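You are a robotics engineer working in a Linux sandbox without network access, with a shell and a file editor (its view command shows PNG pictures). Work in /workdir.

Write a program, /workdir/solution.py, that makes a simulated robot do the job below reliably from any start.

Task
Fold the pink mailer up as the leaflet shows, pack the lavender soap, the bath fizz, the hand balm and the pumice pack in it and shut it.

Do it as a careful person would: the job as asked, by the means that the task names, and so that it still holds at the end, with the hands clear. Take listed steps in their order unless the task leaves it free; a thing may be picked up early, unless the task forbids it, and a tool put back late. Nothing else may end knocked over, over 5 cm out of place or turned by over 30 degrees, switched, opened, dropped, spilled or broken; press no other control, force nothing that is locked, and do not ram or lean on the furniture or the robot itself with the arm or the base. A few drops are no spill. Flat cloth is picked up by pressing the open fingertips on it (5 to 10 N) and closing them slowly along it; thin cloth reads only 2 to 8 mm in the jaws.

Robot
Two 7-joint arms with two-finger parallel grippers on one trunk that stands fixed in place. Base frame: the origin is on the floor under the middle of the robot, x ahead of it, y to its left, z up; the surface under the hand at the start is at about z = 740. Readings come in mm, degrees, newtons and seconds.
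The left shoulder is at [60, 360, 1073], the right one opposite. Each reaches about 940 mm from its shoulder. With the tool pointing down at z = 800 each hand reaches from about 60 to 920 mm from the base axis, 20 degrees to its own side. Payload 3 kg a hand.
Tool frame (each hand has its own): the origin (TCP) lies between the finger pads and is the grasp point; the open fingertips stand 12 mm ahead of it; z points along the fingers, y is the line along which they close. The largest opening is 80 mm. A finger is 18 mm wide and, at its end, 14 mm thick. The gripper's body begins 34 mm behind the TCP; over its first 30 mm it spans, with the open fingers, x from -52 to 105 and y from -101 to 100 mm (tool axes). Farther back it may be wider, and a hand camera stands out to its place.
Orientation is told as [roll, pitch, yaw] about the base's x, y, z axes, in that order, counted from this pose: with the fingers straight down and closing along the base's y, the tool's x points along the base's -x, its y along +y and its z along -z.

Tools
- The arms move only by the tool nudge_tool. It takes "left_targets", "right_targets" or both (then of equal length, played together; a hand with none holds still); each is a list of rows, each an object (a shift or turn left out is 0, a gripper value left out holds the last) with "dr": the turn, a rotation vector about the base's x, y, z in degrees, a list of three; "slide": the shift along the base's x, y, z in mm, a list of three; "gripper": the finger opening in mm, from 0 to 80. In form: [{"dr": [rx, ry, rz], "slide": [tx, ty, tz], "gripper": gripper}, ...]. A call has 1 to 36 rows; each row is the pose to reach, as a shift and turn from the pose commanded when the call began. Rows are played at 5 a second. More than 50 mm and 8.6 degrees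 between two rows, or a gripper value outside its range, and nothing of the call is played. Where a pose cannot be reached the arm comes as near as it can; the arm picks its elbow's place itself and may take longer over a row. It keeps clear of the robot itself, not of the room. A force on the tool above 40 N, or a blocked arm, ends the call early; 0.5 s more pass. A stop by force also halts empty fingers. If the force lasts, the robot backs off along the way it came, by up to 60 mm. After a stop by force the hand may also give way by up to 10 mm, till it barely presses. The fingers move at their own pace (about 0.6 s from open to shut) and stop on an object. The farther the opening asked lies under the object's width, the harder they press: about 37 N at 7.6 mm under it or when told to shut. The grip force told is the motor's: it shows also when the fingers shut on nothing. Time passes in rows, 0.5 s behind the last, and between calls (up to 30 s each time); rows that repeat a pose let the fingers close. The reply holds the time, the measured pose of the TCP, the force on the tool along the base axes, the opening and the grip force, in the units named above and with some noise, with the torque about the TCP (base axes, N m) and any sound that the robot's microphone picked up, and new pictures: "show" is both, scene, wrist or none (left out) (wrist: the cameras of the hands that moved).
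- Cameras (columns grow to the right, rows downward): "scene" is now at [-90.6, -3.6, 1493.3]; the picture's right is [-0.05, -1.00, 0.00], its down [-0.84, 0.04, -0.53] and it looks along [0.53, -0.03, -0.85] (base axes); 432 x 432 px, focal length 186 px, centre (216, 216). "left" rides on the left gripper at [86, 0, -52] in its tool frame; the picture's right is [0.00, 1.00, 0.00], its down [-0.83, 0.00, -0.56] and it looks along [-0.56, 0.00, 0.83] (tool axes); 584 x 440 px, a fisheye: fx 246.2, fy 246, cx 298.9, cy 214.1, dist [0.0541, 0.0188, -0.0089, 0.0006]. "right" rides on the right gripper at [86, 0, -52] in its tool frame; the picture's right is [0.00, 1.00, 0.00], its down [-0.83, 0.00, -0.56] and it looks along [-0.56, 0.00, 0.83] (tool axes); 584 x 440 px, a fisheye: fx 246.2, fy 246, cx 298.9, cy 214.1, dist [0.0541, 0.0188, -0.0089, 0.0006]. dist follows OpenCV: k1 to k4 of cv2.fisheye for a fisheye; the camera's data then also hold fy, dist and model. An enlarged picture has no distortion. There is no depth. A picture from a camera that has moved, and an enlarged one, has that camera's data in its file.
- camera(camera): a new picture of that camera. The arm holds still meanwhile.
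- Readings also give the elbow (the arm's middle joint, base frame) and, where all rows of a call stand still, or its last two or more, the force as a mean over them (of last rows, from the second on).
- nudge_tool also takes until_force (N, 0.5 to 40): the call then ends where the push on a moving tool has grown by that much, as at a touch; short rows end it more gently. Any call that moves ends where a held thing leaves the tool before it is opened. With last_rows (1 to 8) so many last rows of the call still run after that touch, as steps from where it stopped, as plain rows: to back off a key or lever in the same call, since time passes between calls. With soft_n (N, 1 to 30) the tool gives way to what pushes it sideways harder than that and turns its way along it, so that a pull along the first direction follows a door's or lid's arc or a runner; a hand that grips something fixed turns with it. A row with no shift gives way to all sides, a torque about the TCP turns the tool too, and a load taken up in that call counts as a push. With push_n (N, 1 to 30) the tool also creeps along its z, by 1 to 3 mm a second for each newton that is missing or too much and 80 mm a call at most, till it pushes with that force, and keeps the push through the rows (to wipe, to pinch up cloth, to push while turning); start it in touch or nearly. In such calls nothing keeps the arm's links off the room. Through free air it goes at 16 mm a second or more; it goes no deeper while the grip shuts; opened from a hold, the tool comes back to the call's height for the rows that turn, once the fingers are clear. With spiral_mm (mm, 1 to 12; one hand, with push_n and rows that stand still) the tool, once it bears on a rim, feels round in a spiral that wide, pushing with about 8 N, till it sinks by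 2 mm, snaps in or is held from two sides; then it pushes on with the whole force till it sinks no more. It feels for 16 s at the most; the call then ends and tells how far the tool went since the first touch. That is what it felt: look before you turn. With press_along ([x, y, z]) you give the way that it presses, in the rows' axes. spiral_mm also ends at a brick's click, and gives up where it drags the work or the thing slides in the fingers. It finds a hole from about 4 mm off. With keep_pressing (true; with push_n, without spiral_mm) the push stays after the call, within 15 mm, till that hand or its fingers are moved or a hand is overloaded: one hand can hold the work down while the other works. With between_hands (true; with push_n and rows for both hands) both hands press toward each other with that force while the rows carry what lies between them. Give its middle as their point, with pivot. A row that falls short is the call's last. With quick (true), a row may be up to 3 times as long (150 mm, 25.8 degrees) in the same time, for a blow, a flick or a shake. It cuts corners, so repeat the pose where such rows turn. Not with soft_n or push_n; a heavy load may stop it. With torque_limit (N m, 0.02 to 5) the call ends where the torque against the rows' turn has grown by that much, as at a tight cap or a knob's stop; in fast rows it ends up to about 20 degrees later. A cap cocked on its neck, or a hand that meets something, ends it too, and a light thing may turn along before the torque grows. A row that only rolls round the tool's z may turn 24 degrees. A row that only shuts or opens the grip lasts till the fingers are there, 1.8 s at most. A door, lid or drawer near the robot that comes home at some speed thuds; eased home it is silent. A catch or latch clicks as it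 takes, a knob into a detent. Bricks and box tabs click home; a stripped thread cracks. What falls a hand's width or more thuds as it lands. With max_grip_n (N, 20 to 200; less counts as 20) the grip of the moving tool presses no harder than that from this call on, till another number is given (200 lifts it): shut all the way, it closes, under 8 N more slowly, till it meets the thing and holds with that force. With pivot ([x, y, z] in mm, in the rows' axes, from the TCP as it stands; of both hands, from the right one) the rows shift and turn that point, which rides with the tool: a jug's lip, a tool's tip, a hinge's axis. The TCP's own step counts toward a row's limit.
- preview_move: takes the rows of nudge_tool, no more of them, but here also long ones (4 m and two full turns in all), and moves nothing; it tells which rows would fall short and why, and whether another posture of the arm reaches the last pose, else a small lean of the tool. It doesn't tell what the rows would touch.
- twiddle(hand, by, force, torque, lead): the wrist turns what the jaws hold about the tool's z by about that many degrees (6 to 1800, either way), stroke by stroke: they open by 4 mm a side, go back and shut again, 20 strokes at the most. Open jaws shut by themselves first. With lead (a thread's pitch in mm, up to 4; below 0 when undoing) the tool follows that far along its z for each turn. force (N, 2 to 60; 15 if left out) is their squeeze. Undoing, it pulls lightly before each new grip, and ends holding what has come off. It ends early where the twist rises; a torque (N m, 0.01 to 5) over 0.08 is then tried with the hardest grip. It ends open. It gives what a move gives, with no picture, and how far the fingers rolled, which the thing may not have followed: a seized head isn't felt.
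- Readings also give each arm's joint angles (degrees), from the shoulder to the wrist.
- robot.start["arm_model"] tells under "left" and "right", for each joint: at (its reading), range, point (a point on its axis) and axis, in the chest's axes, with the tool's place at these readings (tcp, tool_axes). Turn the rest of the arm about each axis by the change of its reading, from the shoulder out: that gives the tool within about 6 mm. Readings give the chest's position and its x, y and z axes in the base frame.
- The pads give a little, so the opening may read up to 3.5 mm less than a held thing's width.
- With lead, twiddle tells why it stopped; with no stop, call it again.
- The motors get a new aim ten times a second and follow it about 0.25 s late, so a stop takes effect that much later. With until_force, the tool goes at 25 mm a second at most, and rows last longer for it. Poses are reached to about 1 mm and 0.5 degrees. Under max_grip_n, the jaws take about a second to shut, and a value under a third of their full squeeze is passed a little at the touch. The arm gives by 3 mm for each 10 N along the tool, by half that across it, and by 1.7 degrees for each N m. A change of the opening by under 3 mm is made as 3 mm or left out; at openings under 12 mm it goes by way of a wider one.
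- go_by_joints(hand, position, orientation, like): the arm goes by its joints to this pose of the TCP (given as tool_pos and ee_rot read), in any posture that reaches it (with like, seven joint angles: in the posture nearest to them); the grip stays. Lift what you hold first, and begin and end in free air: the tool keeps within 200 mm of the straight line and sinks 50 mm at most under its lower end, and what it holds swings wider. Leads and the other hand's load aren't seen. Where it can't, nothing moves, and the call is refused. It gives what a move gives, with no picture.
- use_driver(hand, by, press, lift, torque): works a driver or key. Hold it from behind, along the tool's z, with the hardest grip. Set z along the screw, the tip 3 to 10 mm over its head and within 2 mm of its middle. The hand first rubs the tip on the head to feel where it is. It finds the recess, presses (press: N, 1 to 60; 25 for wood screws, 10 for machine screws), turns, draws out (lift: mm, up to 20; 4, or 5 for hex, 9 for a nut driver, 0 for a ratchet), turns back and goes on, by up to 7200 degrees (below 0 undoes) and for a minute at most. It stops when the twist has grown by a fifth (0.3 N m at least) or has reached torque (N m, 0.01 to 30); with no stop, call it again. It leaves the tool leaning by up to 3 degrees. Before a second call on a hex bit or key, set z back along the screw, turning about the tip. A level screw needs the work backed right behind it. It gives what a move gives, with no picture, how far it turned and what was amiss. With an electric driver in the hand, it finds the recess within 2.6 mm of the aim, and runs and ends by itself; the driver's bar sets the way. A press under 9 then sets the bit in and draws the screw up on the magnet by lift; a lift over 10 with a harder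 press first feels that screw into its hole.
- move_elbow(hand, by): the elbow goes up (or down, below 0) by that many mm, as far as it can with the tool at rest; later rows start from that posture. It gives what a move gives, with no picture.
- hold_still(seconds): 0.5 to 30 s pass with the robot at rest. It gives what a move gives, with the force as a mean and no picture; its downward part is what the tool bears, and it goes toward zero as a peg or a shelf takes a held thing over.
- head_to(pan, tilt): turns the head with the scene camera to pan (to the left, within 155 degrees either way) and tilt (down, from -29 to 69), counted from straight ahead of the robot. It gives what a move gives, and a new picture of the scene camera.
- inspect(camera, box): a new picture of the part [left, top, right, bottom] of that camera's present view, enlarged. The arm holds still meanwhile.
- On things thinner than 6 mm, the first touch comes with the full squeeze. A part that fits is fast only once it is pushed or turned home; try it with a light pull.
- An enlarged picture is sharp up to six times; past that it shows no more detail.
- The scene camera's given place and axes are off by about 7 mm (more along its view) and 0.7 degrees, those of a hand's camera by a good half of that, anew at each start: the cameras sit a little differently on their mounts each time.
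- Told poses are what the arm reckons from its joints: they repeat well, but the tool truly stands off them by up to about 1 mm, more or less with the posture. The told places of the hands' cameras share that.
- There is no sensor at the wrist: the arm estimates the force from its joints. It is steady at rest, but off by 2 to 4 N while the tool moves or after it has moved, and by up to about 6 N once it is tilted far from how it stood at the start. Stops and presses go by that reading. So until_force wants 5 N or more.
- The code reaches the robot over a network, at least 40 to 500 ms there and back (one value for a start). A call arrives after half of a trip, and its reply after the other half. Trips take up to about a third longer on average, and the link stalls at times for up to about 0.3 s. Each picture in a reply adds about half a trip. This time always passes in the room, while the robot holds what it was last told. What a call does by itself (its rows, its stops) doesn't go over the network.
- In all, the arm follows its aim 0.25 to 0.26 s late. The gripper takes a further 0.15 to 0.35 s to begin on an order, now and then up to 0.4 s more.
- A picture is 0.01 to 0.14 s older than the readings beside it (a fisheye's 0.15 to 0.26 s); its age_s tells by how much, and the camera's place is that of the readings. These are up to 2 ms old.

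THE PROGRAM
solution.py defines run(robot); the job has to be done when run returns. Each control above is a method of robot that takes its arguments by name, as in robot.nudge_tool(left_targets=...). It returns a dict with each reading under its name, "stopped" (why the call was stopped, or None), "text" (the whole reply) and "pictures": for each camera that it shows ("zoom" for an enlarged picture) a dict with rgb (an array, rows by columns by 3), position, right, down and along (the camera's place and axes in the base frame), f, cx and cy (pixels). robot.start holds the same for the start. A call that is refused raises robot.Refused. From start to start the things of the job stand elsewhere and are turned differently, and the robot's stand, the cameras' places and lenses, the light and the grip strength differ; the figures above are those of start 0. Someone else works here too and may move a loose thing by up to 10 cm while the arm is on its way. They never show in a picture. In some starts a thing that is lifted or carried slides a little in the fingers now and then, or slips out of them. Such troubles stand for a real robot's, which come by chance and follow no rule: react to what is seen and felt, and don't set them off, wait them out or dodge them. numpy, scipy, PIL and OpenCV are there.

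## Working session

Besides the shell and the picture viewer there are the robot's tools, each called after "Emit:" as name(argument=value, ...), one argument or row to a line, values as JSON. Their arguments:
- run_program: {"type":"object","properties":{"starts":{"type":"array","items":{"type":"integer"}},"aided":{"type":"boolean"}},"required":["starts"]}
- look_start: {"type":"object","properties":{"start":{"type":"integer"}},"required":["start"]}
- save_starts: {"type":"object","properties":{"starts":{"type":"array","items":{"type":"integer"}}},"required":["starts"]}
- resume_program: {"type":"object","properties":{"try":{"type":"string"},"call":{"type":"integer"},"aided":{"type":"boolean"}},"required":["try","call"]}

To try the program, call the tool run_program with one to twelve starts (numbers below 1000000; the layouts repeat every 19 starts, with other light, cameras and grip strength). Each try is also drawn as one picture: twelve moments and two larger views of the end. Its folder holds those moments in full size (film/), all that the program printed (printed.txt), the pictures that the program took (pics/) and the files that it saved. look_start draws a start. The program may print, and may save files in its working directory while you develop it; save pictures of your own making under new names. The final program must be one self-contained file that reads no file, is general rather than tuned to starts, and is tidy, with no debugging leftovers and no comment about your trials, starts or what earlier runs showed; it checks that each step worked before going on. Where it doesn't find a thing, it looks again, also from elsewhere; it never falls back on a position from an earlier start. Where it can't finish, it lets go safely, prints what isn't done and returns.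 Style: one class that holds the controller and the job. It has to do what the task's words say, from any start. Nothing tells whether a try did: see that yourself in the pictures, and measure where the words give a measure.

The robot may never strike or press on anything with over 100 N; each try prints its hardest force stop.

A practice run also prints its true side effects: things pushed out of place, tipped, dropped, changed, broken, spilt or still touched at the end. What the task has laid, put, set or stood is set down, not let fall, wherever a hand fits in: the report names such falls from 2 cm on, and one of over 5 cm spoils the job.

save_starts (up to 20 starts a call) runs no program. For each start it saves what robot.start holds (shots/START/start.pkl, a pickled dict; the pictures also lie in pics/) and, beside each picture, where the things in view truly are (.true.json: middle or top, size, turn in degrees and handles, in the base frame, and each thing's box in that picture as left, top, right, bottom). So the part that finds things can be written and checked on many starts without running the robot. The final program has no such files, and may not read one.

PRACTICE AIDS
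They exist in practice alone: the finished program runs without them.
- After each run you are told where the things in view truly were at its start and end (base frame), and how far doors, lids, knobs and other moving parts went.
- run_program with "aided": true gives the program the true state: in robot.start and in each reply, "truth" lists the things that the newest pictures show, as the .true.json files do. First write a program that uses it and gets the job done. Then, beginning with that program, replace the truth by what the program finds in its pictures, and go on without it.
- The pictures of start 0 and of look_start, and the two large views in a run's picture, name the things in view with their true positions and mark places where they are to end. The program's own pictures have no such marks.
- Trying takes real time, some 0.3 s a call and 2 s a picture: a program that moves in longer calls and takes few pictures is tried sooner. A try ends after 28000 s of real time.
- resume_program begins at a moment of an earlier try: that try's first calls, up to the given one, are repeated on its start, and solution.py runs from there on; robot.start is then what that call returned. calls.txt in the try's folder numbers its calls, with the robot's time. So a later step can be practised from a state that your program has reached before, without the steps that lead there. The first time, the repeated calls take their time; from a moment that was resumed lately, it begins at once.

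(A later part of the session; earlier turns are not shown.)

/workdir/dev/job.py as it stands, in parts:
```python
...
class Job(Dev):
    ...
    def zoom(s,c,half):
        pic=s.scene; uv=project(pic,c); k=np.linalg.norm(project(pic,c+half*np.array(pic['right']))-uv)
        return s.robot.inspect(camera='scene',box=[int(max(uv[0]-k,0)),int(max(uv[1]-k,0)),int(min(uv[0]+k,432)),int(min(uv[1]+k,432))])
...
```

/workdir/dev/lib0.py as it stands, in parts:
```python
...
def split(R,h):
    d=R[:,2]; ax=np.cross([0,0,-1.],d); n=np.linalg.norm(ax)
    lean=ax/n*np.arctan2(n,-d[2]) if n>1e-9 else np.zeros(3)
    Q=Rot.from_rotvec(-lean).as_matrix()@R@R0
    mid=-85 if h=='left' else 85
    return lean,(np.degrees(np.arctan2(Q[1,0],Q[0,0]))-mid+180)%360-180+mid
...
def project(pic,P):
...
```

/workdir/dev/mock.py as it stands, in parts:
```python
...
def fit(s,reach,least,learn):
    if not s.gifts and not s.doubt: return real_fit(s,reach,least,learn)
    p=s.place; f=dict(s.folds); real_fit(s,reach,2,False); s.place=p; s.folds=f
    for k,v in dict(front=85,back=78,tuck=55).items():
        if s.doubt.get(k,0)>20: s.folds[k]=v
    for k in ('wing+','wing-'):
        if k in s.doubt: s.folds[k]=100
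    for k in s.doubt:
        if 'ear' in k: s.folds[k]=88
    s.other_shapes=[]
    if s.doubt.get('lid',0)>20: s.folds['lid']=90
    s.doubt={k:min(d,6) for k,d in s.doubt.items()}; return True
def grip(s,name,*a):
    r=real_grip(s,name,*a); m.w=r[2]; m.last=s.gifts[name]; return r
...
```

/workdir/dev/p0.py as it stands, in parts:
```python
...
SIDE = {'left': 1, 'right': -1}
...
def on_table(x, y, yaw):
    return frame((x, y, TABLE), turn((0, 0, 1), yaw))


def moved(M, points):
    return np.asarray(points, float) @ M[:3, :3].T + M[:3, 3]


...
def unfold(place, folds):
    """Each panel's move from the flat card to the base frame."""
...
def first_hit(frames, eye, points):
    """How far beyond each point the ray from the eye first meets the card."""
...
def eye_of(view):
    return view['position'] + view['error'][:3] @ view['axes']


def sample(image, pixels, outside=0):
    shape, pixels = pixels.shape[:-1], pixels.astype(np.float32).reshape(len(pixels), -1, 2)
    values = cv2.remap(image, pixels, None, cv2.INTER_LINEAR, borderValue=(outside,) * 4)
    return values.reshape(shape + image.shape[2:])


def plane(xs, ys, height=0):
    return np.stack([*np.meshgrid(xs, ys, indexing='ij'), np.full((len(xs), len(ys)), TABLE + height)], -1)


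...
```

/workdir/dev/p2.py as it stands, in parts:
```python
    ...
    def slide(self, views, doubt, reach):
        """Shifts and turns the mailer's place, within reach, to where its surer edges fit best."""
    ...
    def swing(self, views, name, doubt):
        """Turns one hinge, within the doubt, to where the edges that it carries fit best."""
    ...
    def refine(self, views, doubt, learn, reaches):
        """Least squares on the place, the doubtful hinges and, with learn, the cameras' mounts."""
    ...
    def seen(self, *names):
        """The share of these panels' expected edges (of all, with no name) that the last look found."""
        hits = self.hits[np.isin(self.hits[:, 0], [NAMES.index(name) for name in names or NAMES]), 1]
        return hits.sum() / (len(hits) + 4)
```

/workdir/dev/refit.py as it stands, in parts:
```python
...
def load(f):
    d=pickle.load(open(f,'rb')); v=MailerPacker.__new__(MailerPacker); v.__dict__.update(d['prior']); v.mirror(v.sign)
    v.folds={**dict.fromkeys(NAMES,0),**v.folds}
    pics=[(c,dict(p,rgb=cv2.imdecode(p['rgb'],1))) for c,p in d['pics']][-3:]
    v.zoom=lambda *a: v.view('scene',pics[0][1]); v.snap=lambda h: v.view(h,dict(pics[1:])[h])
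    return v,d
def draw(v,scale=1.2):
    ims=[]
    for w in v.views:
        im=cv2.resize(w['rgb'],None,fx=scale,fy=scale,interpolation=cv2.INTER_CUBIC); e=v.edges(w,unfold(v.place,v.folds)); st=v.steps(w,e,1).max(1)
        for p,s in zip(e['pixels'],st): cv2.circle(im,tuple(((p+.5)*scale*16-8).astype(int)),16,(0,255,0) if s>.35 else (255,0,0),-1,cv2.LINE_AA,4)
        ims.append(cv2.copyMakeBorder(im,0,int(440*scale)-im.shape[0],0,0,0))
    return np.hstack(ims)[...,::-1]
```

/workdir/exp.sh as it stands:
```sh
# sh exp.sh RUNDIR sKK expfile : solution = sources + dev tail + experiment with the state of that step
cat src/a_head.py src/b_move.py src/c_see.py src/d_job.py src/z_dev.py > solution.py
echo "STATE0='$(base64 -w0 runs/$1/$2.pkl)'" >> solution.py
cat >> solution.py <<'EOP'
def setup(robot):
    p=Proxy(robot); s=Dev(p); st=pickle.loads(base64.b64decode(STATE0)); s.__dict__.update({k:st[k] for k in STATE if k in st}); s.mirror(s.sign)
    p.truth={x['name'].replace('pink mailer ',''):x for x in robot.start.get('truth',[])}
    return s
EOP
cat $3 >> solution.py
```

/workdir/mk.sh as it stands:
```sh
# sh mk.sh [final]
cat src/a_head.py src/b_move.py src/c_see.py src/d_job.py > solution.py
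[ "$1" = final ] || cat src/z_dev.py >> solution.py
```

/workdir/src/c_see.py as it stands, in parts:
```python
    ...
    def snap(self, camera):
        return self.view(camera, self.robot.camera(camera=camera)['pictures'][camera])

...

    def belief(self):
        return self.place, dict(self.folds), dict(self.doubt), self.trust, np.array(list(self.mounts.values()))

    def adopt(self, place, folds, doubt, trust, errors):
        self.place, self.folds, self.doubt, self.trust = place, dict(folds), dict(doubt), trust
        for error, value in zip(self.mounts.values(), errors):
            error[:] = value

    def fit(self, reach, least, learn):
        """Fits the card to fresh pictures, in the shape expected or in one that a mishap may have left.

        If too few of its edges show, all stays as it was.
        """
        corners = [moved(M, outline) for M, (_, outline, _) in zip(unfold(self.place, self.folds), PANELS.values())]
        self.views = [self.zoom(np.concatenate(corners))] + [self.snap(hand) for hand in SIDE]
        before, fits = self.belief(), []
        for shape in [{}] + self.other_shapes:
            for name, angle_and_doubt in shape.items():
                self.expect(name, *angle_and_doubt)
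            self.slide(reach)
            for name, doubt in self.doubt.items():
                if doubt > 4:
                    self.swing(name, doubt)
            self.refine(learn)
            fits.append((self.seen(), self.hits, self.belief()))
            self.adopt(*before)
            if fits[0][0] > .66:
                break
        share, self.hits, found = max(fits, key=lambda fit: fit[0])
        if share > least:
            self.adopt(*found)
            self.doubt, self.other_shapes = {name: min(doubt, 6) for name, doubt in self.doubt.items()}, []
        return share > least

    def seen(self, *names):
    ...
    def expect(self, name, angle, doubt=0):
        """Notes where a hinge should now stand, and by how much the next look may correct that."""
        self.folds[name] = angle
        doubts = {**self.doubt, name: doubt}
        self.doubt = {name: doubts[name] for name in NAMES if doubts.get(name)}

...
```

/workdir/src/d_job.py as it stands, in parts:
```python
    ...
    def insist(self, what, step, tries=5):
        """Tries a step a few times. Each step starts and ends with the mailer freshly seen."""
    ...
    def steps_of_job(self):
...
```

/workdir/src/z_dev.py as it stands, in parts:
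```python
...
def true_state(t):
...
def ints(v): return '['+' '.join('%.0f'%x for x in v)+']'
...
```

```bash
cd /workdir; cat > dev/t6.py <<'E'
exec(open('/workdir/dev/refit.py').read())
import time
pat=sys.argv[1:]; 
def allshapes(v,reach,learn):
    v.views=[v.zoom()]+[v.snap(h) for h in SIDE]; before=v.belief(); out=[]
    for shape in [{}]+v.other_shapes:
        for n,a in shape.items(): v.expect(n,*a)
        v.slide(reach)
        for n,d in v.doubt.items():
            if d>4: v.swing(n,d)
        v.refine(learn); out.append((v.seen(),v.hits[:,1].sum(),len(v.hits),dict(v.folds))); v.adopt(*before)
    return out
for f in sorted(sum((glob.glob(p) for p in pat),[])):
    try: v,d=load(f)
    except Exception as e: continue
    if not getattr(v,'other_shapes',None) or 'outer+' not in v.other_shapes[0] and 'outer-' not in v.other_shapes[0]: continue
    tp,tf=true_state(d['truth']); e=v.end
    o=allshapes(v,d['args'][0],d['args'][2])
    print(f[5:].replace('_start','/').replace('.pkl',''),'true',ints([tf.get(k+e,-1) for k in('outer','top','inner')]),' | '.join('%.2f %3d %s'%(s,h-.5*n,ints([fo[k+e] for k in('outer','inner')])) for s,h,n,fo in o),flush=True)
E
time python3 dev/t6.py 'runs/083*/f*check_side*.pkl' 'runs/07[0-9]*/f*insist*.pkl' 'runs/08[0-9]*/f*insist*.pkl' 'runs/07[0-9]*/f*logged*.pkl' 'runs/08*/f*logged*.pkl' 2>&1 | tail -60
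```

```text
083/76/f14_check_side true [90 90 -1] 0.70 112 [90 90] | 0.77 139 [89 90] | 0.73 122 [88 31] | 0.58  47 [17 0]
083/76/f18_check_side true [90 90 89] 0.70 105 [90 90] | 0.77 130 [89 88] | 0.60  53 [53 16] | 0.58  47 [16 -2]
083/77/f17_check_side true [90 90 -1] 0.83 174 [90 90] | 0.85 173 [89 81] | 0.67  96 [55 16] | 0.62  72 [17 0]
083/77/f21_check_side true [90 90 89] 0.83 160 [90 90] | 0.82 152 [89 53] | 0.69  97 [55 13] | 0.62  65 [17 -6]
083/78/f14_check_side true [90 90 89] 0.83 175 [90 90] | 0.85 176 [89 89] | 0.69 100 [54 15] | 0.62  71 [16 -4]
083/78/f18_check_side true [90 91 89] 0.86 179 [90 90] | 0.87 175 [88 88] | 0.70 103 [57 22] | 0.65  79 [17 -2]
083/79/f15_check_side true [90 90 90] 0.83 176 [90 90] | 0.88 188 [89 87] | 0.70 114 [55 19] | 0.64  84 [15 -4]
083/79/f19_check_side true [90 90 89] 0.85 174 [90 90] | 0.87 174 [89 50] | 0.71 109 [56 30] | 0.63  73 [16 0]
083/80/f13_check_side true [90 90 89] 0.76 141 [90 90] | 0.83 163 [89 88] | 0.68  96 [55 18] | 0.61  66 [17 0]
083/80/f17_check_side true [90 90 89] 0.78 137 [90 90] | 0.75 126 [84 59] | 0.68  92 [55 29] | 0.63  72 [17 0]
083/81/f13_check_side true [90 92 87] 0.84 179 [90 90] | 0.86 180 [89 86] | 0.70 113 [57 13] | 0.65  85 [17 0]
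083/81/f17_check_side true [90 91 89] 0.80 146 [90 90] | 0.87 169 [89 83] | 0.68  92 [53 16] | 0.61  62 [16 -2]
083/82/f13_check_side true [90 90 -1] 0.82 174 [90 90] | 0.85 176 [89 83] | 0.78 146 [88 23] | 0.63  75 [16 0]
083/82/f17_check_side true [90 91 89] 0.87 183 [90 90] | 0.90 186 [89 86] | 0.72 112 [55 35] | 0.66  84 [17 0]
083/83/f14_check_side true [90 90 -1] 0.83 176 [90 90] | 0.86 181 [89 84] | 0.76 137 [90 25] | 0.64  82 [15 -2]
083/83/f18_check_side true [90 90 89] 0.83 161 [90 90] | 0.84 161 [88 104] | 0.74 120 [57 24] | 0.66  85 [24 -2]
083/84/f17_check_side true [90 90 -1] 0.79 156 [90 90] | 0.85 175 [89 90] | 0.69 104 [55 17] | 0.63  76 [16 0]
083/84/f21_check_side true [90 90 89] 0.82 157 [90 90] | 0.83 155 [88 112] | 0.72 109 [56 17] | 0.63  67 [18 0]
083/85/f14_check_side true [90 90 -1] 0.82 169 [90 90] | 0.86 177 [89 80] | 0.70 110 [56 19] | 0.64  78 [16 -2]
083/85/f18_check_side true [90 91 89] 0.80 147 [90 90] | 0.84 160 [88 90] | 0.68  92 [57 14] | 0.62  66 [17 2]
083/86/f13_check_side true [90 90 -1] 0.83 174 [90 90] | 0.85 173 [89 88] | 0.69  99 [55 18] | 0.62  68 [17 0]
083/86/f17_check_side true [90 90 89] 0.79 142 [90 90] | 0.83 153 [88 86] | 0.69  97 [56 11] | 0.63  72 [18 -6]
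083/87/f20_check_side true [90 90 -1] 0.81 169 [90 90] | 0.81 164 [89 58] | 0.70 112 [56 18] | 0.63  75 [23 -2]
083/87/f24_check_side true [90 90 89] 0.82 162 [90 90] | 0.88 177 [89 81] | 0.67  94 [55 13] | 0.63  74 [16 0]
real	0m44.442s
user	0m53.934s
sys	0m0.770s
```

```bash
cd /workdir; python3 - <<'E'
p='src/c_see.py'; s=open(p).read()
s=s.replace('''    def belief(self):''','''    def stray_pink(self):
        """The area by the mailer's ends that the last pictures show pink, though no panel should cover it."""
        spots = moved(on_table(*self.place), plane(np.arange(-228, 229, 4), np.arange(-48, 49, 4), 0))
        frames, areas = unfold(self.place, self.folds), []
        for view in self.views:
            bare = np.isinf(first_hit(frames, eye_of(view), spots.reshape(-1, 3))).reshape(spots.shape[:2])
            stray = bare & (sample(view['pink'], project(view, spots)) > .5)
            areas.append(16 * cv2.erode(stray.astype(np.uint8), np.ones((3, 3))).sum())
        return np.median(areas)

    def belief(self):''')
open(p,'w').write(s)
E
cat > dev/t7.py <<'E'
exec(open('/workdir/dev/refit.py').read())
import collections
R=collections.defaultdict(list)
def areas(v):
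    vs=v.views; out=[]
    for w in vs: v.views=[w]; out.append(v.stray_pink())
    v.views=vs; return out
for f in sorted(sum((glob.glob(p) for p in sys.argv[1:]),[])):
    try: v,d=load(f); ok=v.fit(*d['args'])
    except Exception as e: print(f,repr(e)); continue
    a=areas(v); R[d['where'].split(':')[0]].append(a)
    if max(a)>1500: print(f,ok,ints(a),flush=True)
for k,a in R.items(): a=np.array(a); print(k,len(a),'max',ints(a.max(0)),'median-of-views max',np.median(a,1).max())
E
(python3 dev/t7.py 'runs/083*/f*.pkl' > /tmp/a.txt &  python3 dev/t7.py 'runs/081*/f*.pkl' > /tmp/b.txt; wait); cat /tmp/a.txt /tmp/b.txt
```

```text
runs/083_start76/f15_steady_front.pkl True [0 0 2128]
runs/083_start76/f18_check_side.pkl True [0 0 7712]
runs/083_start76/f23_fold_flaps.pkl True [0 0 2368]
runs/083_start76/f24_shut.pkl True [0 0 4640]
take_stock 24 max [0 320 320] median-of-views max 224.0
insist 15 max [0 336 192] median-of-views max 64.0
clear_table 12 max [0 96 256] median-of-views max 64.0
lay_out 24 max [48 336 176] median-of-views max 176.0
get_under_front 19 max [16 816 352] median-of-views max 256.0
raise_walls 12 max [48 32 208] median-of-views max 32.0
turn_round 12 max [0 0 0] median-of-views max 0.0
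check_ear 48 max [80 0 400] median-of-views max 32.0
steady_lid 24 max [80 368 368] median-of-views max 64.0
check_side 24 max [0 368 7712] median-of-views max 336.0
steady_front 12 max [0 0 2128] median-of-views max 0.0
pack 48 max [0 256 1472] median-of-views max 0.0
fold_flaps 12 max [0 0 2368] median-of-views max 0.0
shut 12 max [0 0 4640] median-of-views max 0.0
take_stock 24 max [0 320 352] median-of-views max 272.0
clear_table 12 max [0 48 304] median-of-views max 48.0
lay_out 24 max [64 112 224] median-of-views max 112.0
get_under_front 14 max [32 400 240] median-of-views max 240.0
raise_walls 12 max [0 0 0] median-of-views max 0.0
turn_round 12 max [0 0 0] median-of-views max 0.0
check_ear 48 max [80 0 0] median-of-views max 0.0
steady_lid 25 max [64 368 368] median-of-views max 64.0
check_side 25 max [0 480 368] median-of-views max 0.0
steady_front 12 max [0 352 0] median-of-views max 0.0
pack 48 max [0 0 0] median-of-views max 0.0
fold_flaps 12 max [0 0 0] median-of-views max 0.0
shut 16 max [0 0 0] median-of-views max 0.0
insist 9 max [0 816 0] median-of-views max 0.0
```

```bash
cd /workdir; python3 - <<'E'
p='src/c_see.py'; s=open(p).read()
old='''            fits.append((self.seen(), self.hits, self.belief()))
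            self.adopt(*before)
            if fits[0][0] > .66:
                break
        share, self.hits, found = max(fits, key=lambda fit: fit[0])
        if share > least:
            self.adopt(*found)
            self.doubt, self.other_shapes = {name: min(doubt, 6) for name, doubt in self.doubt.items()}, []
        return share > least
'''
new='''            fits.append((self.seen() - max(self.stray_pink() - 400, 0) / 15000, self.hits, self.belief()))
            self.adopt(*before)
            if fits[0][0] > .66:
                break
        merit, self.hits, found = max(fits, key=lambda fit: fit[0])
        if merit > least:
            self.adopt(*found)
            self.doubt, self.other_shapes = {name: min(doubt, 6) for name, doubt in self.doubt.items()}, []
        return merit > least
'''
assert old in s; s=s.replace(old,new)
s=s.replace("If too few of its edges show, all stays as it was.","If too few of its edges show, or too much pink lies beside it, all stays as it was.")
open(p,'w').write(s)
E
cat dev/e8.py; grep "^==" runs/083_start80/log.txt; python3 - <<'E'
exec(open('/workdir/dev/refit.py').read())
v,d=load('/workdir/runs/083_start76/f18_check_side.pkl'); v.fit(*d['args'])
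im=draw(v,1.0); pk=np.hstack([cv2.copyMakeBorder((w['pink']*255).astype(np.uint8),0,440-w['pink'].shape[0],0,0,0) for w in v.views])
cv2.imwrite('/workdir/dev/v76.png',np.vstack([im,cv2.cvtColor(pk,cv2.COLOR_GRAY2BGR)]))
E
```

```text
def run(robot):
    b=Dev(robot); b.see('a',zoom=0); B=b.frame(b.seen)
    b.see('a',zoom=130)
    b.sh('left',(0,0,30),mm=5); b.sh('left',(0,-80,30),mm=10)
    b.see('end',zoom=130); print(b.A)
== 0 find the mailer call 0 t=0
== 1 put the gifts aside call 13 t=12
== 2 lay the card out call 59 t=76
== 3 raise the front and back walls call 75 t=100
== 4 turn the mailer round call 118 t=193
== 5 fold in the first front ear call 126 t=208
== 6 fold in the first back ear call 132 t=217
== 7 fold up the first side call 142 t=239
== 8 fold in the second front ear call 178 t=289
== 9 fold in the second back ear call 189 t=305
== 10 fold up the second side call 199 t=326
== 11 pack the lavender soap call 217 t=356
== 12 pack the bath fizz call 231 t=376
== 13 pack the hand balm call 246 t=396
== 14 pack the pumice pack call 260 t=414
== 15 crease the wings and the tuck call 275 t=435
== 16 shut the lid call 298 t=484
== end call 316 t=524
```

View /workdir/dev/v76.png

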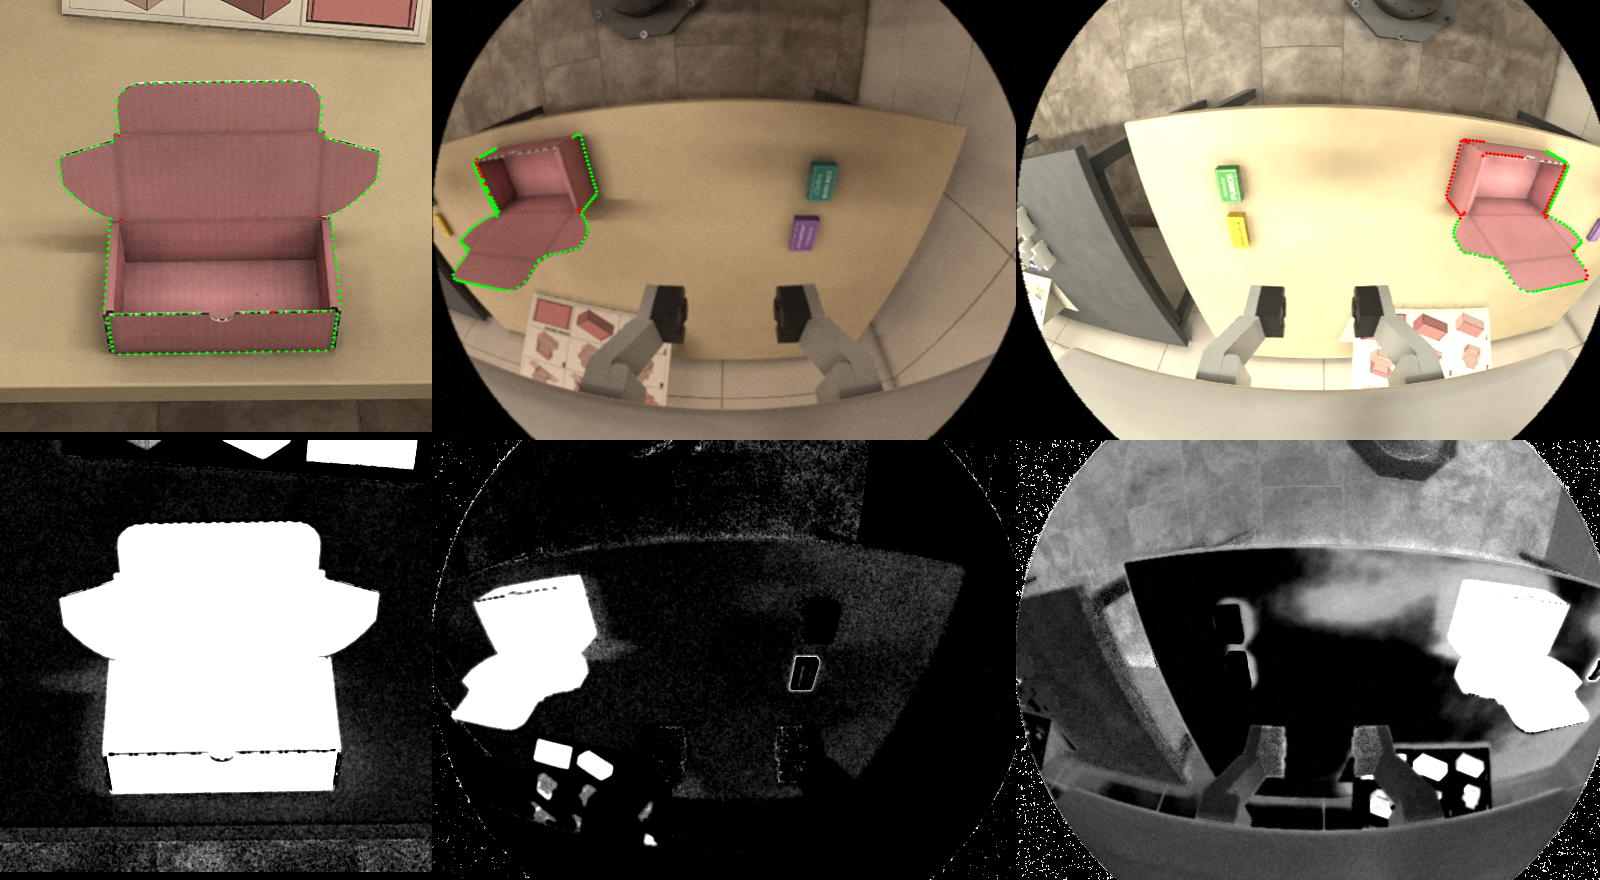

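```bash
cd /workdir; sed -i "s/stray = bare \& (sample(view\['pink'\], project(view, spots)) > .5)/stray = bare \& (sample(view['pink'], project(view, spots)) > .9)/" src/c_see.py; grep -n "stray = " src/c_see.py
cat > dev/e9.py <<'E'
def run(robot):
    s=setup(robot); s.scene=s.snap('scene'); missed=set(); real=s.lift_side
    def lift(pivot,tip):
        if s.end in missed: return real(pivot,tip)
        missed.add(s.end); s.grip(s.holder,14); real(pivot,tip)
    s.lift_side=lift
    for step in s.steps_of_job()[7:11]: print(step[0],s.insist(*step))
E
sh exp.sh 083_start80 s07 dev/e9.py
```

```text
165:            stray = bare & (sample(view['pink'], project(view, spots)) > .9)
```

Emit:
resume_program(
  try="083_start80",
  call=142,
  aided=true,
)

```text
start 80: the program ran to its end; ended at 452 s after 132 calls; force stops 2, the hardest at 46 N; side effects: none; picture: runs/086_start80/film.png
truly, at the start (base frame, mm): pink mailer middle [485.0, 14.0, 741.0], turned -156.0 degrees; lavender soap middle [299.0, 138.0, 749.0], turned -132.0 degrees; pink mailer inside top [487.0, 10.0, 743.0], turned -156.0 degrees; bath fizz middle [472.0, 236.0, 749.0], turned 18.0 degrees; hand balm middle [330.0, -294.0, 749.0], turned 99.0 degrees; pumice pack middle [457.0, -311.0, 749.0], turned -98.0 degrees; pink mailer left front ear middle [561.0, 133.0, 741.0], turned to -0.0 degrees (shut 90.0, open 0.0); pink mailer front wall middle [453.0, 88.0, 741.0], turned to 0.0 degrees (shut 90.0, open 0.0); pink mailer left outer wall middle [602.0, 65.0, 741.0], turned to -0.0 degrees (shut 90.0, open 0.0); pink mailer left wall top middle [631.0, 78.0, 741.0], turned to -0.0 degrees (shut 90.0, open 0.0); pink mailer left inner wall middle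 [660.0, 91.0, 741.0], turned to -0.0 degrees (shut 90.0, open 0.0); pink mailer tuck flap middle [579.0, -201.0, 741.0], turned to -0.0 degrees (shut 90.0, open 0.0); pink mailer right lid wing middle [450.0, -176.0, 741.0], turned to 0.0 degrees (shut 90.0, open 0.0); pink mailer lid middle [549.0, -132.0, 741.0], turned to -0.0 degrees (shut 90.0, open 0.0); pink mailer right front ear middle [346.0, 39.0, 741.0], turned to -0.0 degrees (shut 90.0, open 0.0); pink mailer left back ear middle [624.0, -11.0, 741.0], turned to 0.0 degrees (shut 90.0, open 0.0)
truly, at the end (base frame, mm): pink mailer middle [427.0, 32.0, 741.0], turned -91.0 degrees; lavender soap middle [615.0, 470.0, 749.0], turned 180.0 degrees; pink mailer inside top [431.0, 32.0, 743.0], turned -91.0 degrees; bath fizz middle [518.0, 470.0, 749.0], turned 0.0 degrees; hand balm middle [516.0, -470.0, 749.0], turned 0.0 degrees; pumice pack middle [612.0, -470.0, 749.0], turned -180.0 degrees; pink mailer left lid wing middle [483.0, 139.0, 850.0], turned to -0.6 degrees (shut 90.0, open 0.0); pink mailer left wall top middle [429.0, 128.0, 800.0], turned to 90.2 degrees (shut 90.0, open 0.0); pink mailer right lid wing middle [478.0, -77.0, 850.0], turned to -0.7 degrees (shut 90.0, open 0.0); pink mailer tuck flap middle [481.0, 31.0, 925.0], turned to 0.7 degrees (shut 90.0, open 0.0); pink mailer left outer wall middle [430.0, 131.0, 771.0], turned to 89.5 degrees (shut 90.0, open 0.0); pink mailer left inner wall middle [429.0, 124.0, 771.0], turned to 89.1 degrees (shut 90.0, open 0.0); pink mailer left front ear middle [400.0, 128.0, 769.0], turned to 89.4 degrees (shut 90.0, open 0.0); pink mailer left back ear middle [459.0, 127.0, 769.0], turned to 89.4 degrees (shut 90.0, open 0.0);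 pink mailer right wall top middle [425.0, -63.0, 800.0], turned to 89.5 degrees (shut 90.0, open 0.0); pink mailer lid middle [480.0, 31.0, 849.0], turned to -0.1 degrees (shut 90.0, open 0.0)
truly, parts that move: pink mailer left front ear turns from 90 (shut) to 0 (open) degrees: -0 at the start, -35.3 to 165.8 on the way, 89.4 at the end; pink mailer front wall turns from 90 (shut) to 0 (open) degrees: 0 at the start, 0 to 150.1 on the way, 89 at the end; pink mailer left outer wall turns from 90 (shut) to 0 (open) degrees: -0 at the start, -0 to 90.5 on the way, 89.5 at the end; pink mailer left wall top turns from 90 (shut) to 0 (open) degrees: -0 at the start, -0 to 98.8 on the way, 90.2 at the end; pink mailer left inner wall turns from 90 (shut) to 0 (open) degrees: -0 at the start, -0 to 95.6 on the way, 89.1 at the end; pink mailer tuck flap turns from 90 (shut) to 0 (open) degrees: -0 at the start, -0.3 to 1.8 on the way, 0.7 at the end; pink mailer right lid wing turns from 90 (shut) to 0 (open) degrees: 0 at the start, -0.7 to 0.4 on the way, -0.7 at the end; pink mailer lid turns from 90 (shut) to 0 (open) degrees: -0 at the start, -27.4 to 9.5 on the way, -0.1 at the end
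Could not fold up the first side: the side is not between the fingers
fold up the first side True
fold in the second front ear True
fold in the second back ear True
Could not fold up the second side: the side is not between the fingers
fold up the second side True
```

```bash
cd /workdir; cut -c1-230 runs/086_start80/log.txt
```

```text
== 7 fold up the first side call 1 t=0
  2 t241 free_front:1056 R[-70 -52 26.7] F[2 -0 -1] w35.8 box[0 -0 0 0] fe+=-18 fr=90 be-=86 
  3 t242 free_front:1058 R[-70 -52 114.8] F[-1 1 -1] w35.8 q[-40 32 74] box[0 -0 0 0] fe+=-18 fr=90 be-=86 fe-=85 
# f01 steady_lid:1135 ok=1 seen 0.68 n439 cpu0.6 at[470 2 -90] err[0.4 -0.2 0.3] fr=90/90(0.8) ba=74/?(0.5) li=-10/?(0.2) fe-=90/85(0.3) be-=87/86(0.6)
  7 t247 take_lid:1128 R[-73 105 133.5] F[3 1 1] w55.8 q[-53 80 74] box[0 -1 0 0] li=-11 be-=86 fe-=85 
  8 t248 take_lid:1129 R[-73 105 133.8] F[3 1 2] w2.9 q[-53 80 74] box[0 0 1 -0] li=-11 be-=86 fe-=85 
  9 t251 steady_lid:1138 R[-73 57 144.6] F[1 1 6] w2.9 q[-60 73 72] box[1 2 1 0] li=-6 be-=86 fe-=85 
# f02 steady_lid:1141 ok=1 seen 0.79 n390 cpu0.4 at[473 2 -90] err[0.5 -0.4 0.2] fr=90/?(0.9) ba=92/?(0.6) li=-5/-6(0.1) fe-=88/85(0.6) be-=88/86(0.7)
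 13 t253 lift:1481 R[-73 54 144.5] F[0 1 -3] w13.9 q[-60 73 72] box[0 -1 0 0] li=-6 be-=86 fe-=85 
 14 t257 lift_side:1158 R[-112 54 160.9] F[0 0 0] w13.8 q[-72 88 73] L[250 -10 44.3] F[2 2 -4] w0.0 box[-2 -4 0 3] li=-6 fe-=85 be-=86 
 15 t258 lift_side:1159 L[206 -10 44.4] F[-0 -1 -3] w0.0 box[-2 -4 0 3] fe-=85 li=-6 be-=86 
 16 t259 lift_side:1160 R[-72 54 140.7] F[1 1 -1] w13.8 q[-59 72 71] L[189 -10 57.6] F[0 1 -4] w0.0 box[20 -47 6 0] be-=86 fe-=84 li=-7 
 17 t261 lift_side:1162 L[121 -10 92.6] F[-1 2 -3] w49.8 box[21 -47 6 1] be-=86 fe-=84 li=-7 ba=72 
 18 t263 lift_side:1164 L[79 -9 56.1] F[6 -1 21] w50.2 box[21 -47 6 1] be-=97 ba=72 fe-=84 li=-7 fr=90 
 19 t264 first_side:1222 R[-73 45 142.4] F[1 -1 1] w13.8 box[21 -47 6 1] be-=98 ba=72 fe-=84 li=-7 fr=90 
 20 t265 latch_side:1190 L[79 -7 57.0] F[2 0 5] w40.2 box[21 -46 4 2] be-=96 ba=72 fe-=84 li=-7 fr=90 NOTE stopped in row 3 (left hand): the force on the tool passed its limit at 46 N (the readings are from after the stop); the co
    q [-11 28 41 135 -44 31 68] [-59 68 69 140 -44 11 -57]
 21 t266 latch_side:1190 R[-72 46 142.6] F[1 -2 2] w13.8 box[21 -46 4 2] be-=96 ba=72 fe-=84 li=-7 fr=90 
 22 t267 latch_side:1190 L[80 -5 51.6] F[2 3 -4] w40.2 box[26 -46 1 1] be-=76 ba=71 li=-7 fe-=84 fr=90 NOTE stopped in row 4 (left hand): the force on the tool passed its limit at 42 N (the readings are from after the stop); the c
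    q [-10 28 40 135 -44 30 67] [-59 68 69 140 -44 11 -57]
 23 t268 latch_side:1190 R[-72 44 142.3] F[2 -1 1] w13.8 box[26 -46 0 1] be-=76 ba=71 li=-7 fe-=84 fr=90 
 24 t270 latch_side:1190 L[87 -11 23.9] F[-0 1 -2] w27.0 box[27 -45 3 1] be-=76 ba=71 fe-=84 fr=90 li=-7 
 25 t273 latch_side:1191 L[95 -11 19.7] F[-1 -0 -4] w0.0 box[28 -44 2 2] be-=69 fe-=84 ba=70 fr=90 li=-7 
!! FAILED fold up the first side RuntimeError('the side is not between the fingers')
 26 t274 let_go:461 L[95 -11 19.7] F[-1 -0 -4] w16.0 box[28 -44 2 2] be-=69 fe-=84 ba=70 fr=90 li=-7 
 27 t276 let_go:462 L[95 -11 73.7] F[0 2 -1] w16.0 box[29 -44 0 2] be-=69 fe-=84 ba=70 li=-7 fr=90 
 28 t277 let_go:463 L[120 -11 240.4] F[0 1 -5] w16.0 box[29 -43 0 2] li=-7 ba=70 fe+=-18 
 29 t278 home:442 L[189 -22 254.5] F[0 2 -1] w16.0 box[29 -43 0 2] li=-7 ba=70 fe+=-18 
  tidied left [5 -29 -0 154 0 55 5] 
 31 t282 let_go:461 R[-72 44 143.0] F[-1 -1 -1] w29.8 box[28 -43 0 2] li=-7 ba=70 fe+=-18 fr=90 
 32 t283 let_go:462 R[-116 41 176.0] F[2 -1 -1] w29.8 q[-70 69 76] box[28 -43 0 2] li=-7 fe+=-18 ba=70 fr=90 
 33 t284 let_go:463 R[-141 41 240.1] F[1 0 0] w29.8 q[-79 70 87] box[29 -43 0 2] li=-7 fe+=-18 ba=70 
 34 t286 home:442 R[-205 13 252.9] F[1 0 1] w29.8 q[-94 53 101] box[28 -43 0 2] li=-7 fe+=-18 
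  tidied right [4 -29 0 153 0 56 4] 
# f03 insist:1343 ok=0 seen 0.15 n570 cpu1.8 at[473 2 -90] err[44.0 -28.4 2.5] fr=90/?(0.1) ba=92/?(0.4) li=-5/?(0.0)
 39 t294 insist:1343 L[328 -41 280.2] F[-1 3 -0] w16.0 R[-332 -44 280.1] F[2 1 0] w29.8 box[29 -44 0 2] be-=69 fe-=84 
# f04 insist:1343 ok=1 seen 0.80 n575 cpu3.3 at[430 31 -92] err[1.4 0.3 0.2] fr=89/?(0.8) ba=71/?(0.5) li=-6/?(0.5)
 44 t299 home:442 L[299 -11 280.2] F[-1 3 -0] w16.0 R[-361 12 280.1] F[2 1 0] w29.8 box[-0 -1 0 0] be-=69 fe-=84 
 45 t304 take_lid:1128 R[-72 107 132.9] F[1 2 0] w55.8 box[-0 -1 0 0] li=-7 ba=70 fe+=-18 
 46 t306 take_lid:1129 R[-72 107 133.2] F[1 2 0] w2.9 box[-1 -1 0 0] li=-7 ba=71 fe+=-18 
 47 t308 steady_lid:1138 R[-72 58 144.7] F[-1 1 8] w2.9 box[-0 3 1 -0] li=-6 ba=92 fe+=-18 fr=90 
# f05 steady_lid:1141 ok=1 seen 0.78 n462 cpu0.4 at[434 30 -92] err[0.9 0.1 -0.3] fr=89/90(0.8) ba=92/92(0.3) li=-6/-6(0.1) ou-=-2/?(0.9) to-=-1/?(0.0) in-=5/?(0.9)
 51 t312 lift_side:1158 R[-111 54 160.6] F[2 -1 1] w2.9 L[250 -10 43.9] F[1 1 -4] w0.0 box[-4 -2 40 0] li=-6 ba=91 ou+=3 fe+=-18 
 52 t313 lift_side:1159 L[206 -10 43.7] F[3 2 -4] w0.0 box[-6 -3 40 0] li=-6 be-=69 fe-=84 ba=91 
 53 t315 lift_side:1160 R[-72 55 144.7] F[0 -1 6] w2.9 L[189 -10 57.0] F[4 1 -2] w0.0 box[1 -7 0 0] in-=11 to-=12 ou-=30 be-=75 fe-=84 
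 54 t318 lift_side:1162 L[121 -10 92.3] F[3 2 -1] w49.8 box[0 -7 1 -0] in-=13 to-=18 
 55 t319 lift_side:1164 L[79 -10 46.0] F[1 3 1] w50.1 box[0 -8 0 -1] to-=99 in-=12 fr=88 
 56 t320 first_side:1222 R[-71 45 144.8] F[-0 -1 4] w2.9 box[0 -7 0 -1] to-=99 in-=12 li=7 fr=88 
 57 t322 latch_side:1190 L[86 -10 22.2] F[-2 2 -1] w26.1 box[-1 -6 0 -1] in-=58 to-=99 li=7 fr=88 
 58 t324 latch_side:1191 L[93 -9 20.3] F[-2 3 3] w15.8 box[1 -5 0 -0] in-=96 to-=74 li=8 fr=88 
 59 t327 latch_side:1197 L[96 -8 15.1] F[5 -3 19] w9.4 box[1 -5 0 -0] in-=94 to-=86 li=7 fr=88 NOTE heard: click
 60 t329 latch_side:1198 L[96 -9 15.2] F[1 1 -2] w16.3 box[1 -5 1 -0] in-=93 to-=86 li=6 fr=88 
 61 t330 latch_side:1199 L[94 -9 14.7] F[6 0 13] w16.3 box[1 -5 0 -0] li=6 fr=88 
 62 t331 latch_side:1204 L[99 -25 109.8] F[2 3 -3] w30.4 box[1 -5 1 -0] li=7 
 63 t332 free_lid:1144 R[-71 53 144.9] F[1 -2 3] w2.9 box[1 -4 1 -0]  
 64 t334 free_lid:1145 R[-71 52 144.9] F[-0 -1 -1] w55.4 box[1 -4 0 -0]  
 65 t335 free_lid:1147 R[-128 54 186.5] F[2 1 0] w55.4 box[1 -4 0 -0] fr=88 
 66 t337 free_lid:1149 R[-190 -51 194.5] F[1 -0 0] w55.4 box[1 -4 0 -0] fr=88 ba=88 
 67 t340 home:442 L[299 -14 279.8] F[-0 2 -3] w30.4 R[-360 8 279.5] F[1 -2 -1] w55.4 box[1 -4 0 -0]  
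# f06 check_side:1212 ok=1 seen 0.78 n491 cpu0.3 at[432 32 -92] err[1.4 -0.2 -0.2] li=-1/?(0.2)
== 8 fold in the second front ear call 70 t=340
 71 t345 take_front:1051 L[-68 -53 27.4] F[-1 2 -1] w34.4 box[0 -1 0 0] fr=88 ba=88 fe+=-18 
 72 t346 take_front:1053 L[-69 -53 27.0] F[-1 2 -1] w2.9 box[-0 -0 2 0] fr=88 ba=88 fe+=-18 
# f07 steady_front:1085 ok=1 seen 0.38 n387 cpu0.2 at[433 31 -91] err[1.0 -0.4 0.3] li=-0/1(0.3)
 76 t350 fold_front_ear:1096 R[177 -81 21.7] F[1 -1 0] w80.0 box[-0 -1 1 -0] fe+=-18 fr=88 ba=88 
 77 t353 push_ear:1088 R[107 -31 22.0] F[-1 -1 0] w80.0 box[0 -1 1 -1] fe+=163 fr=88 
 78 t357 fold_front_ear:1099 R[198 -24 99.6] F[-1 0 -2] w80.0 box[-0 -1 1 -0] fr=88 ba=88 fe+=84 
# f08 check_ear:1078 ok=1 seen 0.43 n330 cpu0.4 at[431 31 -92] err[-0.2 -0.7 0.0] li=-0/?(0.1) fe+=86/84(0.2)
== 9 fold in the second back ear call 81 t=357
 82 t362 fold_back_ear:1116 R[131 22 25.5] F[-2 0 0] w80.0 box[-1 0 1 -0] fe+=83 fr=88 
 83 t364 fold_back_ear:1117 R[94 -2 25.6] F[3 1 -0] w40.2 box[-2 1 2 1] fe+=111 be+=104 fr=89 
 84 t369 fold_back_ear:1118 R[197 10 120.1] F[-1 -1 0] w40.0 box[-1 0 2 -0] fr=89 ba=89 
 85 t371 fold_back_ear:1119 R[196 23 26.3] F[-2 -0 -1] w80.0 box[-0 0 2 -1] fr=89 be+=50 fe+=83 
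 86 t374 push_ear:1088 R[121 24 25.6] F[1 -1 0] w79.8 box[-2 2 1 1] be+=143 fe+=83 fr=88 
 88 t380 fold_back_ear:1122 R[198 10 99.6] F[-0 -1 -0] w80.0 box[-1 0 1 -0] fr=88 ba=89 
# f09 check_ear:1078 ok=1 seen 0.55 n317 cpu0.4 at[431 31 -92] err[-0.2 -0.3 0.0] ba=90/89(0.7) li=0/?(0.1) fe+=89/?(0.2) be+=82/?(0.8)
== 10 fold up the second side call 91 t=380
 92 t382 lift:1481 L[-70 -52 26.9] F[-1 0 -2] w13.9 box[-0 -0 0 -0] fr=88 ba=89 
 93 t384 lift_side:1158 L[-80 -52 40.8] F[-2 3 -2] w13.9 R[251 -10 44.2] F[-3 -2 1] w0.0 box[-3 -1 0 -1] fr=88 ba=89 
 94 t385 lift_side:1159 R[206 -11 43.8] F[-2 -0 1] w0.0 box[-4 -1 0 -1] fr=88 fe+=83 
 95 t387 lift_side:1160 L[-70 -52 26.5] F[-2 -0 -2] w13.9 R[188 -10 56.7] F[-3 -2 0] w0.0 box[-4 -1 0 -1] fr=88 fe+=83 be+=81 
 96 t389 lift_side:1162 R[121 -10 91.9] F[-0 -1 1] w49.8 box[-4 -1 0 -1] fr=88 fe+=83 be+=81 
 97 t391 lift_side:1164 R[80 -10 46.3] F[-1 -1 1] w49.8 box[-4 -1 0 -1] fe+=83 be+=81 fr=88 
 98 t392 latch_side:1190 R[87 -10 22.4] F[-2 -0 -0] w26.7 box[-4 -1 0 -1] fe+=84 be+=81 fr=88 
 99 t395 latch_side:1191 R[95 -10 16.8] F[-0 1 -1] w2.9 box[-1 -4 2 1] be+=81 fr=88 
!! FAILED fold up the second side RuntimeError('the side is not between the fingers')
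100 t396 let_go:461 R[95 -10 17.1] F[-1 0 -1] w18.9 box[-1 -4 0 1] fe+=84 be+=81 fr=88 
101 t398 let_go:462 R[95 -10 72.3] F[-2 0 0] w18.9 box[-1 -4 0 1] fe+=84 be+=81 fr=88 
102 t399 let_go:463 R[120 -9 240.4] F[-0 -2 1] w18.9 q[-71 30 110] box[-1 -4 0 1] fr=88 ba=89 
103 t400 home:442 R[200 -4 253.4] F[-2 -1 -0] w18.9 q[-87 41 117] box[-1 -4 0 1] fr=88 ba=89 fe+=84 be+=81 
  tidied right [4 -29 0 154 0 55 4] 
105 t407 let_go:461 L[-70 -52 26.6] F[-2 0 -2] w29.9 box[-1 -4 0 1] fr=88 ba=89 fe+=84 be+=81 
106 t409 let_go:462 L[-70 -55 81.3] F[-1 2 -1] w29.9 box[-1 -4 0 1] fr=88 ba=89 fe+=84 
107 t410 let_go:463 L[-96 -56 240.4] F[-0 2 -3] w29.9 box[-1 -4 0 1] fr=88 ba=89 
108 t413 home:442 L[-298 -10 279.5] F[-0 2 -4] w29.9 box[-0 -4 0 1]  
  tidied left [5 -29 -0 153 0 55 5] 
# f10 insist:1343 ok=1 seen 0.80 n500 cpu1.7 at[429 33 -91] err[1.9 1.0 0.0] ba=89/?(0.7) li=1/0(0.2)
113 t422 take_front:1051 L[-70 -53 26.8] F[-1 1 -3] w33.9 box[1 -2 0 -0] fr=88 ba=89 fe+=84 
114 t424 take_front:1053 L[-70 -53 26.8] F[-1 0 -3] w2.9 box[1 -1 2 -0] fr=88 ba=89 fe+=84 
115 t426 lift_side:1158 L[-79 -53 41.9] F[-0 0 -3] w2.9 R[250 -10 43.6] F[-2 -1 3] w0.0 box[-3 -1 38 0] fr=88 ba=89 
116 t427 lift_side:1159 R[206 -11 43.9] F[-1 -0 2] w0.0 box[-4 -0 38 0] fr=88 ba=89 
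117 t428 lift_side:1160 L[-71 -53 27.3] F[-3 2 -3] w2.9 R[189 -10 56.6] F[2 1 1] w0.0 box[-0 0 1 1] in+=10 to+=11 fr=88 ou+=30 fe+=83 
118 t430 lift_side:1162 R[122 -10 91.7] F[1 1 -1] w49.9 box[0 -0 1 -0] in+=12 to+=18 fr=88 
119 t432 lift_side:1164 R[80 -10 46.4] F[-0 -1 -0] w50.4 box[1 -0 1 -0] to+=99 in+=11 fr=88 
120 t434 latch_side:1190 R[87 -10 23.0] F[1 -0 2] w25.9 box[0 -1 1 -0] in+=56 to+=99 fr=88 
121 t437 latch_side:1191 R[95 -10 19.7] F[-1 0 3] w9.3 box[1 -1 1 -0] in+=107 to+=73 fr=87 
122 t439 latch_side:1197 R[95 -9 15.8] F[4 -3 21] w9.4 box[0 -1 1 -0] in+=97 to+=83 fr=88 NOTE heard: click
123 t441 latch_side:1198 R[95 -9 16.1] F[1 -2 -0] w16.3 box[0 -1 1 -0] in+=95 to+=84 fr=88 
124 t442 latch_side:1199 R[94 -9 14.7] F[3 -4 14] w16.3 box[0 -0 1 -0] fr=88 
125 t444 latch_side:1204 R[100 -25 109.9] F[-4 -0 0] w30.4 box[-0 -0 2 -0] fr=89 
126 t445 free_front:1056 L[-70 -53 27.1] F[-0 3 -3] w35.8 box[1 -2 0 -0] fr=89 
127 t446 free_front:1058 L[-70 -51 115.3] F[-0 1 -3] w35.8 box[1 -2 0 -0]  
128 t449 home:442 L[-298 -5 279.8] F[0 0 -2] w35.8 R[363 8 280.3] F[-2 -1 -0] w30.4 box[0 -1 0 -0]  
  tidied right [5 -29 0 154 -0 55 5] 
# f11 check_side:1212 ok=1 seen 0.77 n452 cpu0.3 at[429 33 -91] err[1.0 0.5 -0.1] li=-0/-0(0.1)
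```

```bash
cd /workdir; grep -H "FAILED" runs/081_*/log.txt runs/083_*/log.txt | sed 's/runs\///; s/\/log.txt//' | cut -c1-200; cat runs/084_*/printed.txt | grep -v "^The mailer" | cut -c1-170
```

```text
081_start63:!! FAILED raise the front and back walls RuntimeError('stopped in row 14 (right hand): the force on the tool passed its limit at 40 N (the readings are from after the stop); the commanded 
081_start63:!! FAILED raise the front and back walls RuntimeError('stopped in row 9 (right hand): the force on the tool passed its limit at 40 N (the readings are from after the stop); the commanded p
081_start63:!! FAILED shut the lid RuntimeError('the lid is not down')
081_start63:!! FAILED shut the lid RuntimeError('the lid is not down')
081_start63:!! FAILED shut the lid RuntimeError('the lid is not down')
081_start63:!! FAILED shut the lid RuntimeError('the lid is not down')
081_start63:!! FAILED shut the lid RuntimeError('the lid is not down')
081_start72:!! FAILED put the gifts aside RuntimeError('stopped in row 1 (right hand): the held thing left the tool; the commanded pose is now the measured one')
081_start72:!! FAILED fold up the first side RuntimeError('the side has sprung open')
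081_start75:!! FAILED pack the lavender soap RuntimeError('the fingers met something')
083_start76:!! FAILED put the gifts aside RuntimeError('the hand balm is not between the fingers')
083_start77:!! FAILED raise the front and back walls RuntimeError('stopped in row 13 (right hand): the force on the tool passed its limit at 40 N (the readings are from after the stop); the commanded 
083_start77:!! FAILED raise the front and back walls RuntimeError('stopped in row 12 (right hand): the force on the tool passed its limit at 40 N (the readings are from after the stop); the commanded 
083_start78:!! FAILED put the gifts aside RuntimeError('the pumice pack is not between the fingers')
083_start79:!! FAILED put the gifts aside RuntimeError('stopped in row 7 (left hand): the held thing left the tool; the commanded pose is now the measured one')
083_start79:!! FAILED put the gifts aside RuntimeError('the pumice pack is not between the fingers')
083_start83:!! FAILED put the gifts aside RuntimeError('the fingers met something')
083_start84:!! FAILED raise the front and back walls RuntimeError('stopped in row 14 (left hand): the force on the tool passed its limit at 40 N (the readings are from after the stop); the commanded p
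083_start84:!! FAILED raise the front and back walls RuntimeError('stopped in row 11 (left hand): the force on the tool passed its limit at 40 N (the readings are from after the stop); the commanded p
083_start85:!! FAILED put the gifts aside RuntimeError('stopped in row 8 (left hand): the held thing left the tool; the commanded pose is now the measured one')
083_start87:!! FAILED raise the front and back walls RuntimeError('stopped in row 14 (left hand): the force on the tool passed its limit at 40 N (the readings are from after the stop); the commanded p
083_start87:!! FAILED raise the front and back walls RuntimeError('stopped in row 20 (left hand): the force on the tool passed its limit at 40 N (the readings are from after the stop); the commanded p
083_start87:!! FAILED raise the front and back walls RuntimeError('stopped in row 19 (left hand): the force on the tool passed its limit at 40 N (the readings are from after the stop); the commanded p
083_start87:!! FAILED turn the mailer round RuntimeError('stopped in row 1 (left hand): the force on the tool passed its limit at 41 N (the readings are from after the stop); the commanded pose is now
083_start87:!! FAILED pack the hand balm RuntimeError('stopped in row 9 (right hand): the held thing left the tool; the commanded pose is now the measured one')
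Could not raise the front and back walls: stopped in row 13 (right hand): the force on the tool passed its limit at 40 N (the readings are from after the stop); the comma
Could not put the gifts aside: stopped in row 3 (right hand): the held thing left the tool; the commanded pose is now the measured one
Could not fold up the first side: the side is not between the fingers
Could not raise the front and back walls: stopped in row 13 (right hand): the force on the tool passed its limit at 40 N (the readings are from after the stop); the comma
Could not raise the front and back walls: stopped in row 12 (right hand): the force on the tool passed its limit at 40 N (the readings are from after the stop); the comma
Could not raise the front and back walls: stopped in row 14 (right hand): the force on the tool passed its limit at 40 N (the readings are from after the stop); the comma
Could not pack the bath fizz: the fingers met something
Could not put the gifts aside: the bath fizz is not between the fingers
```

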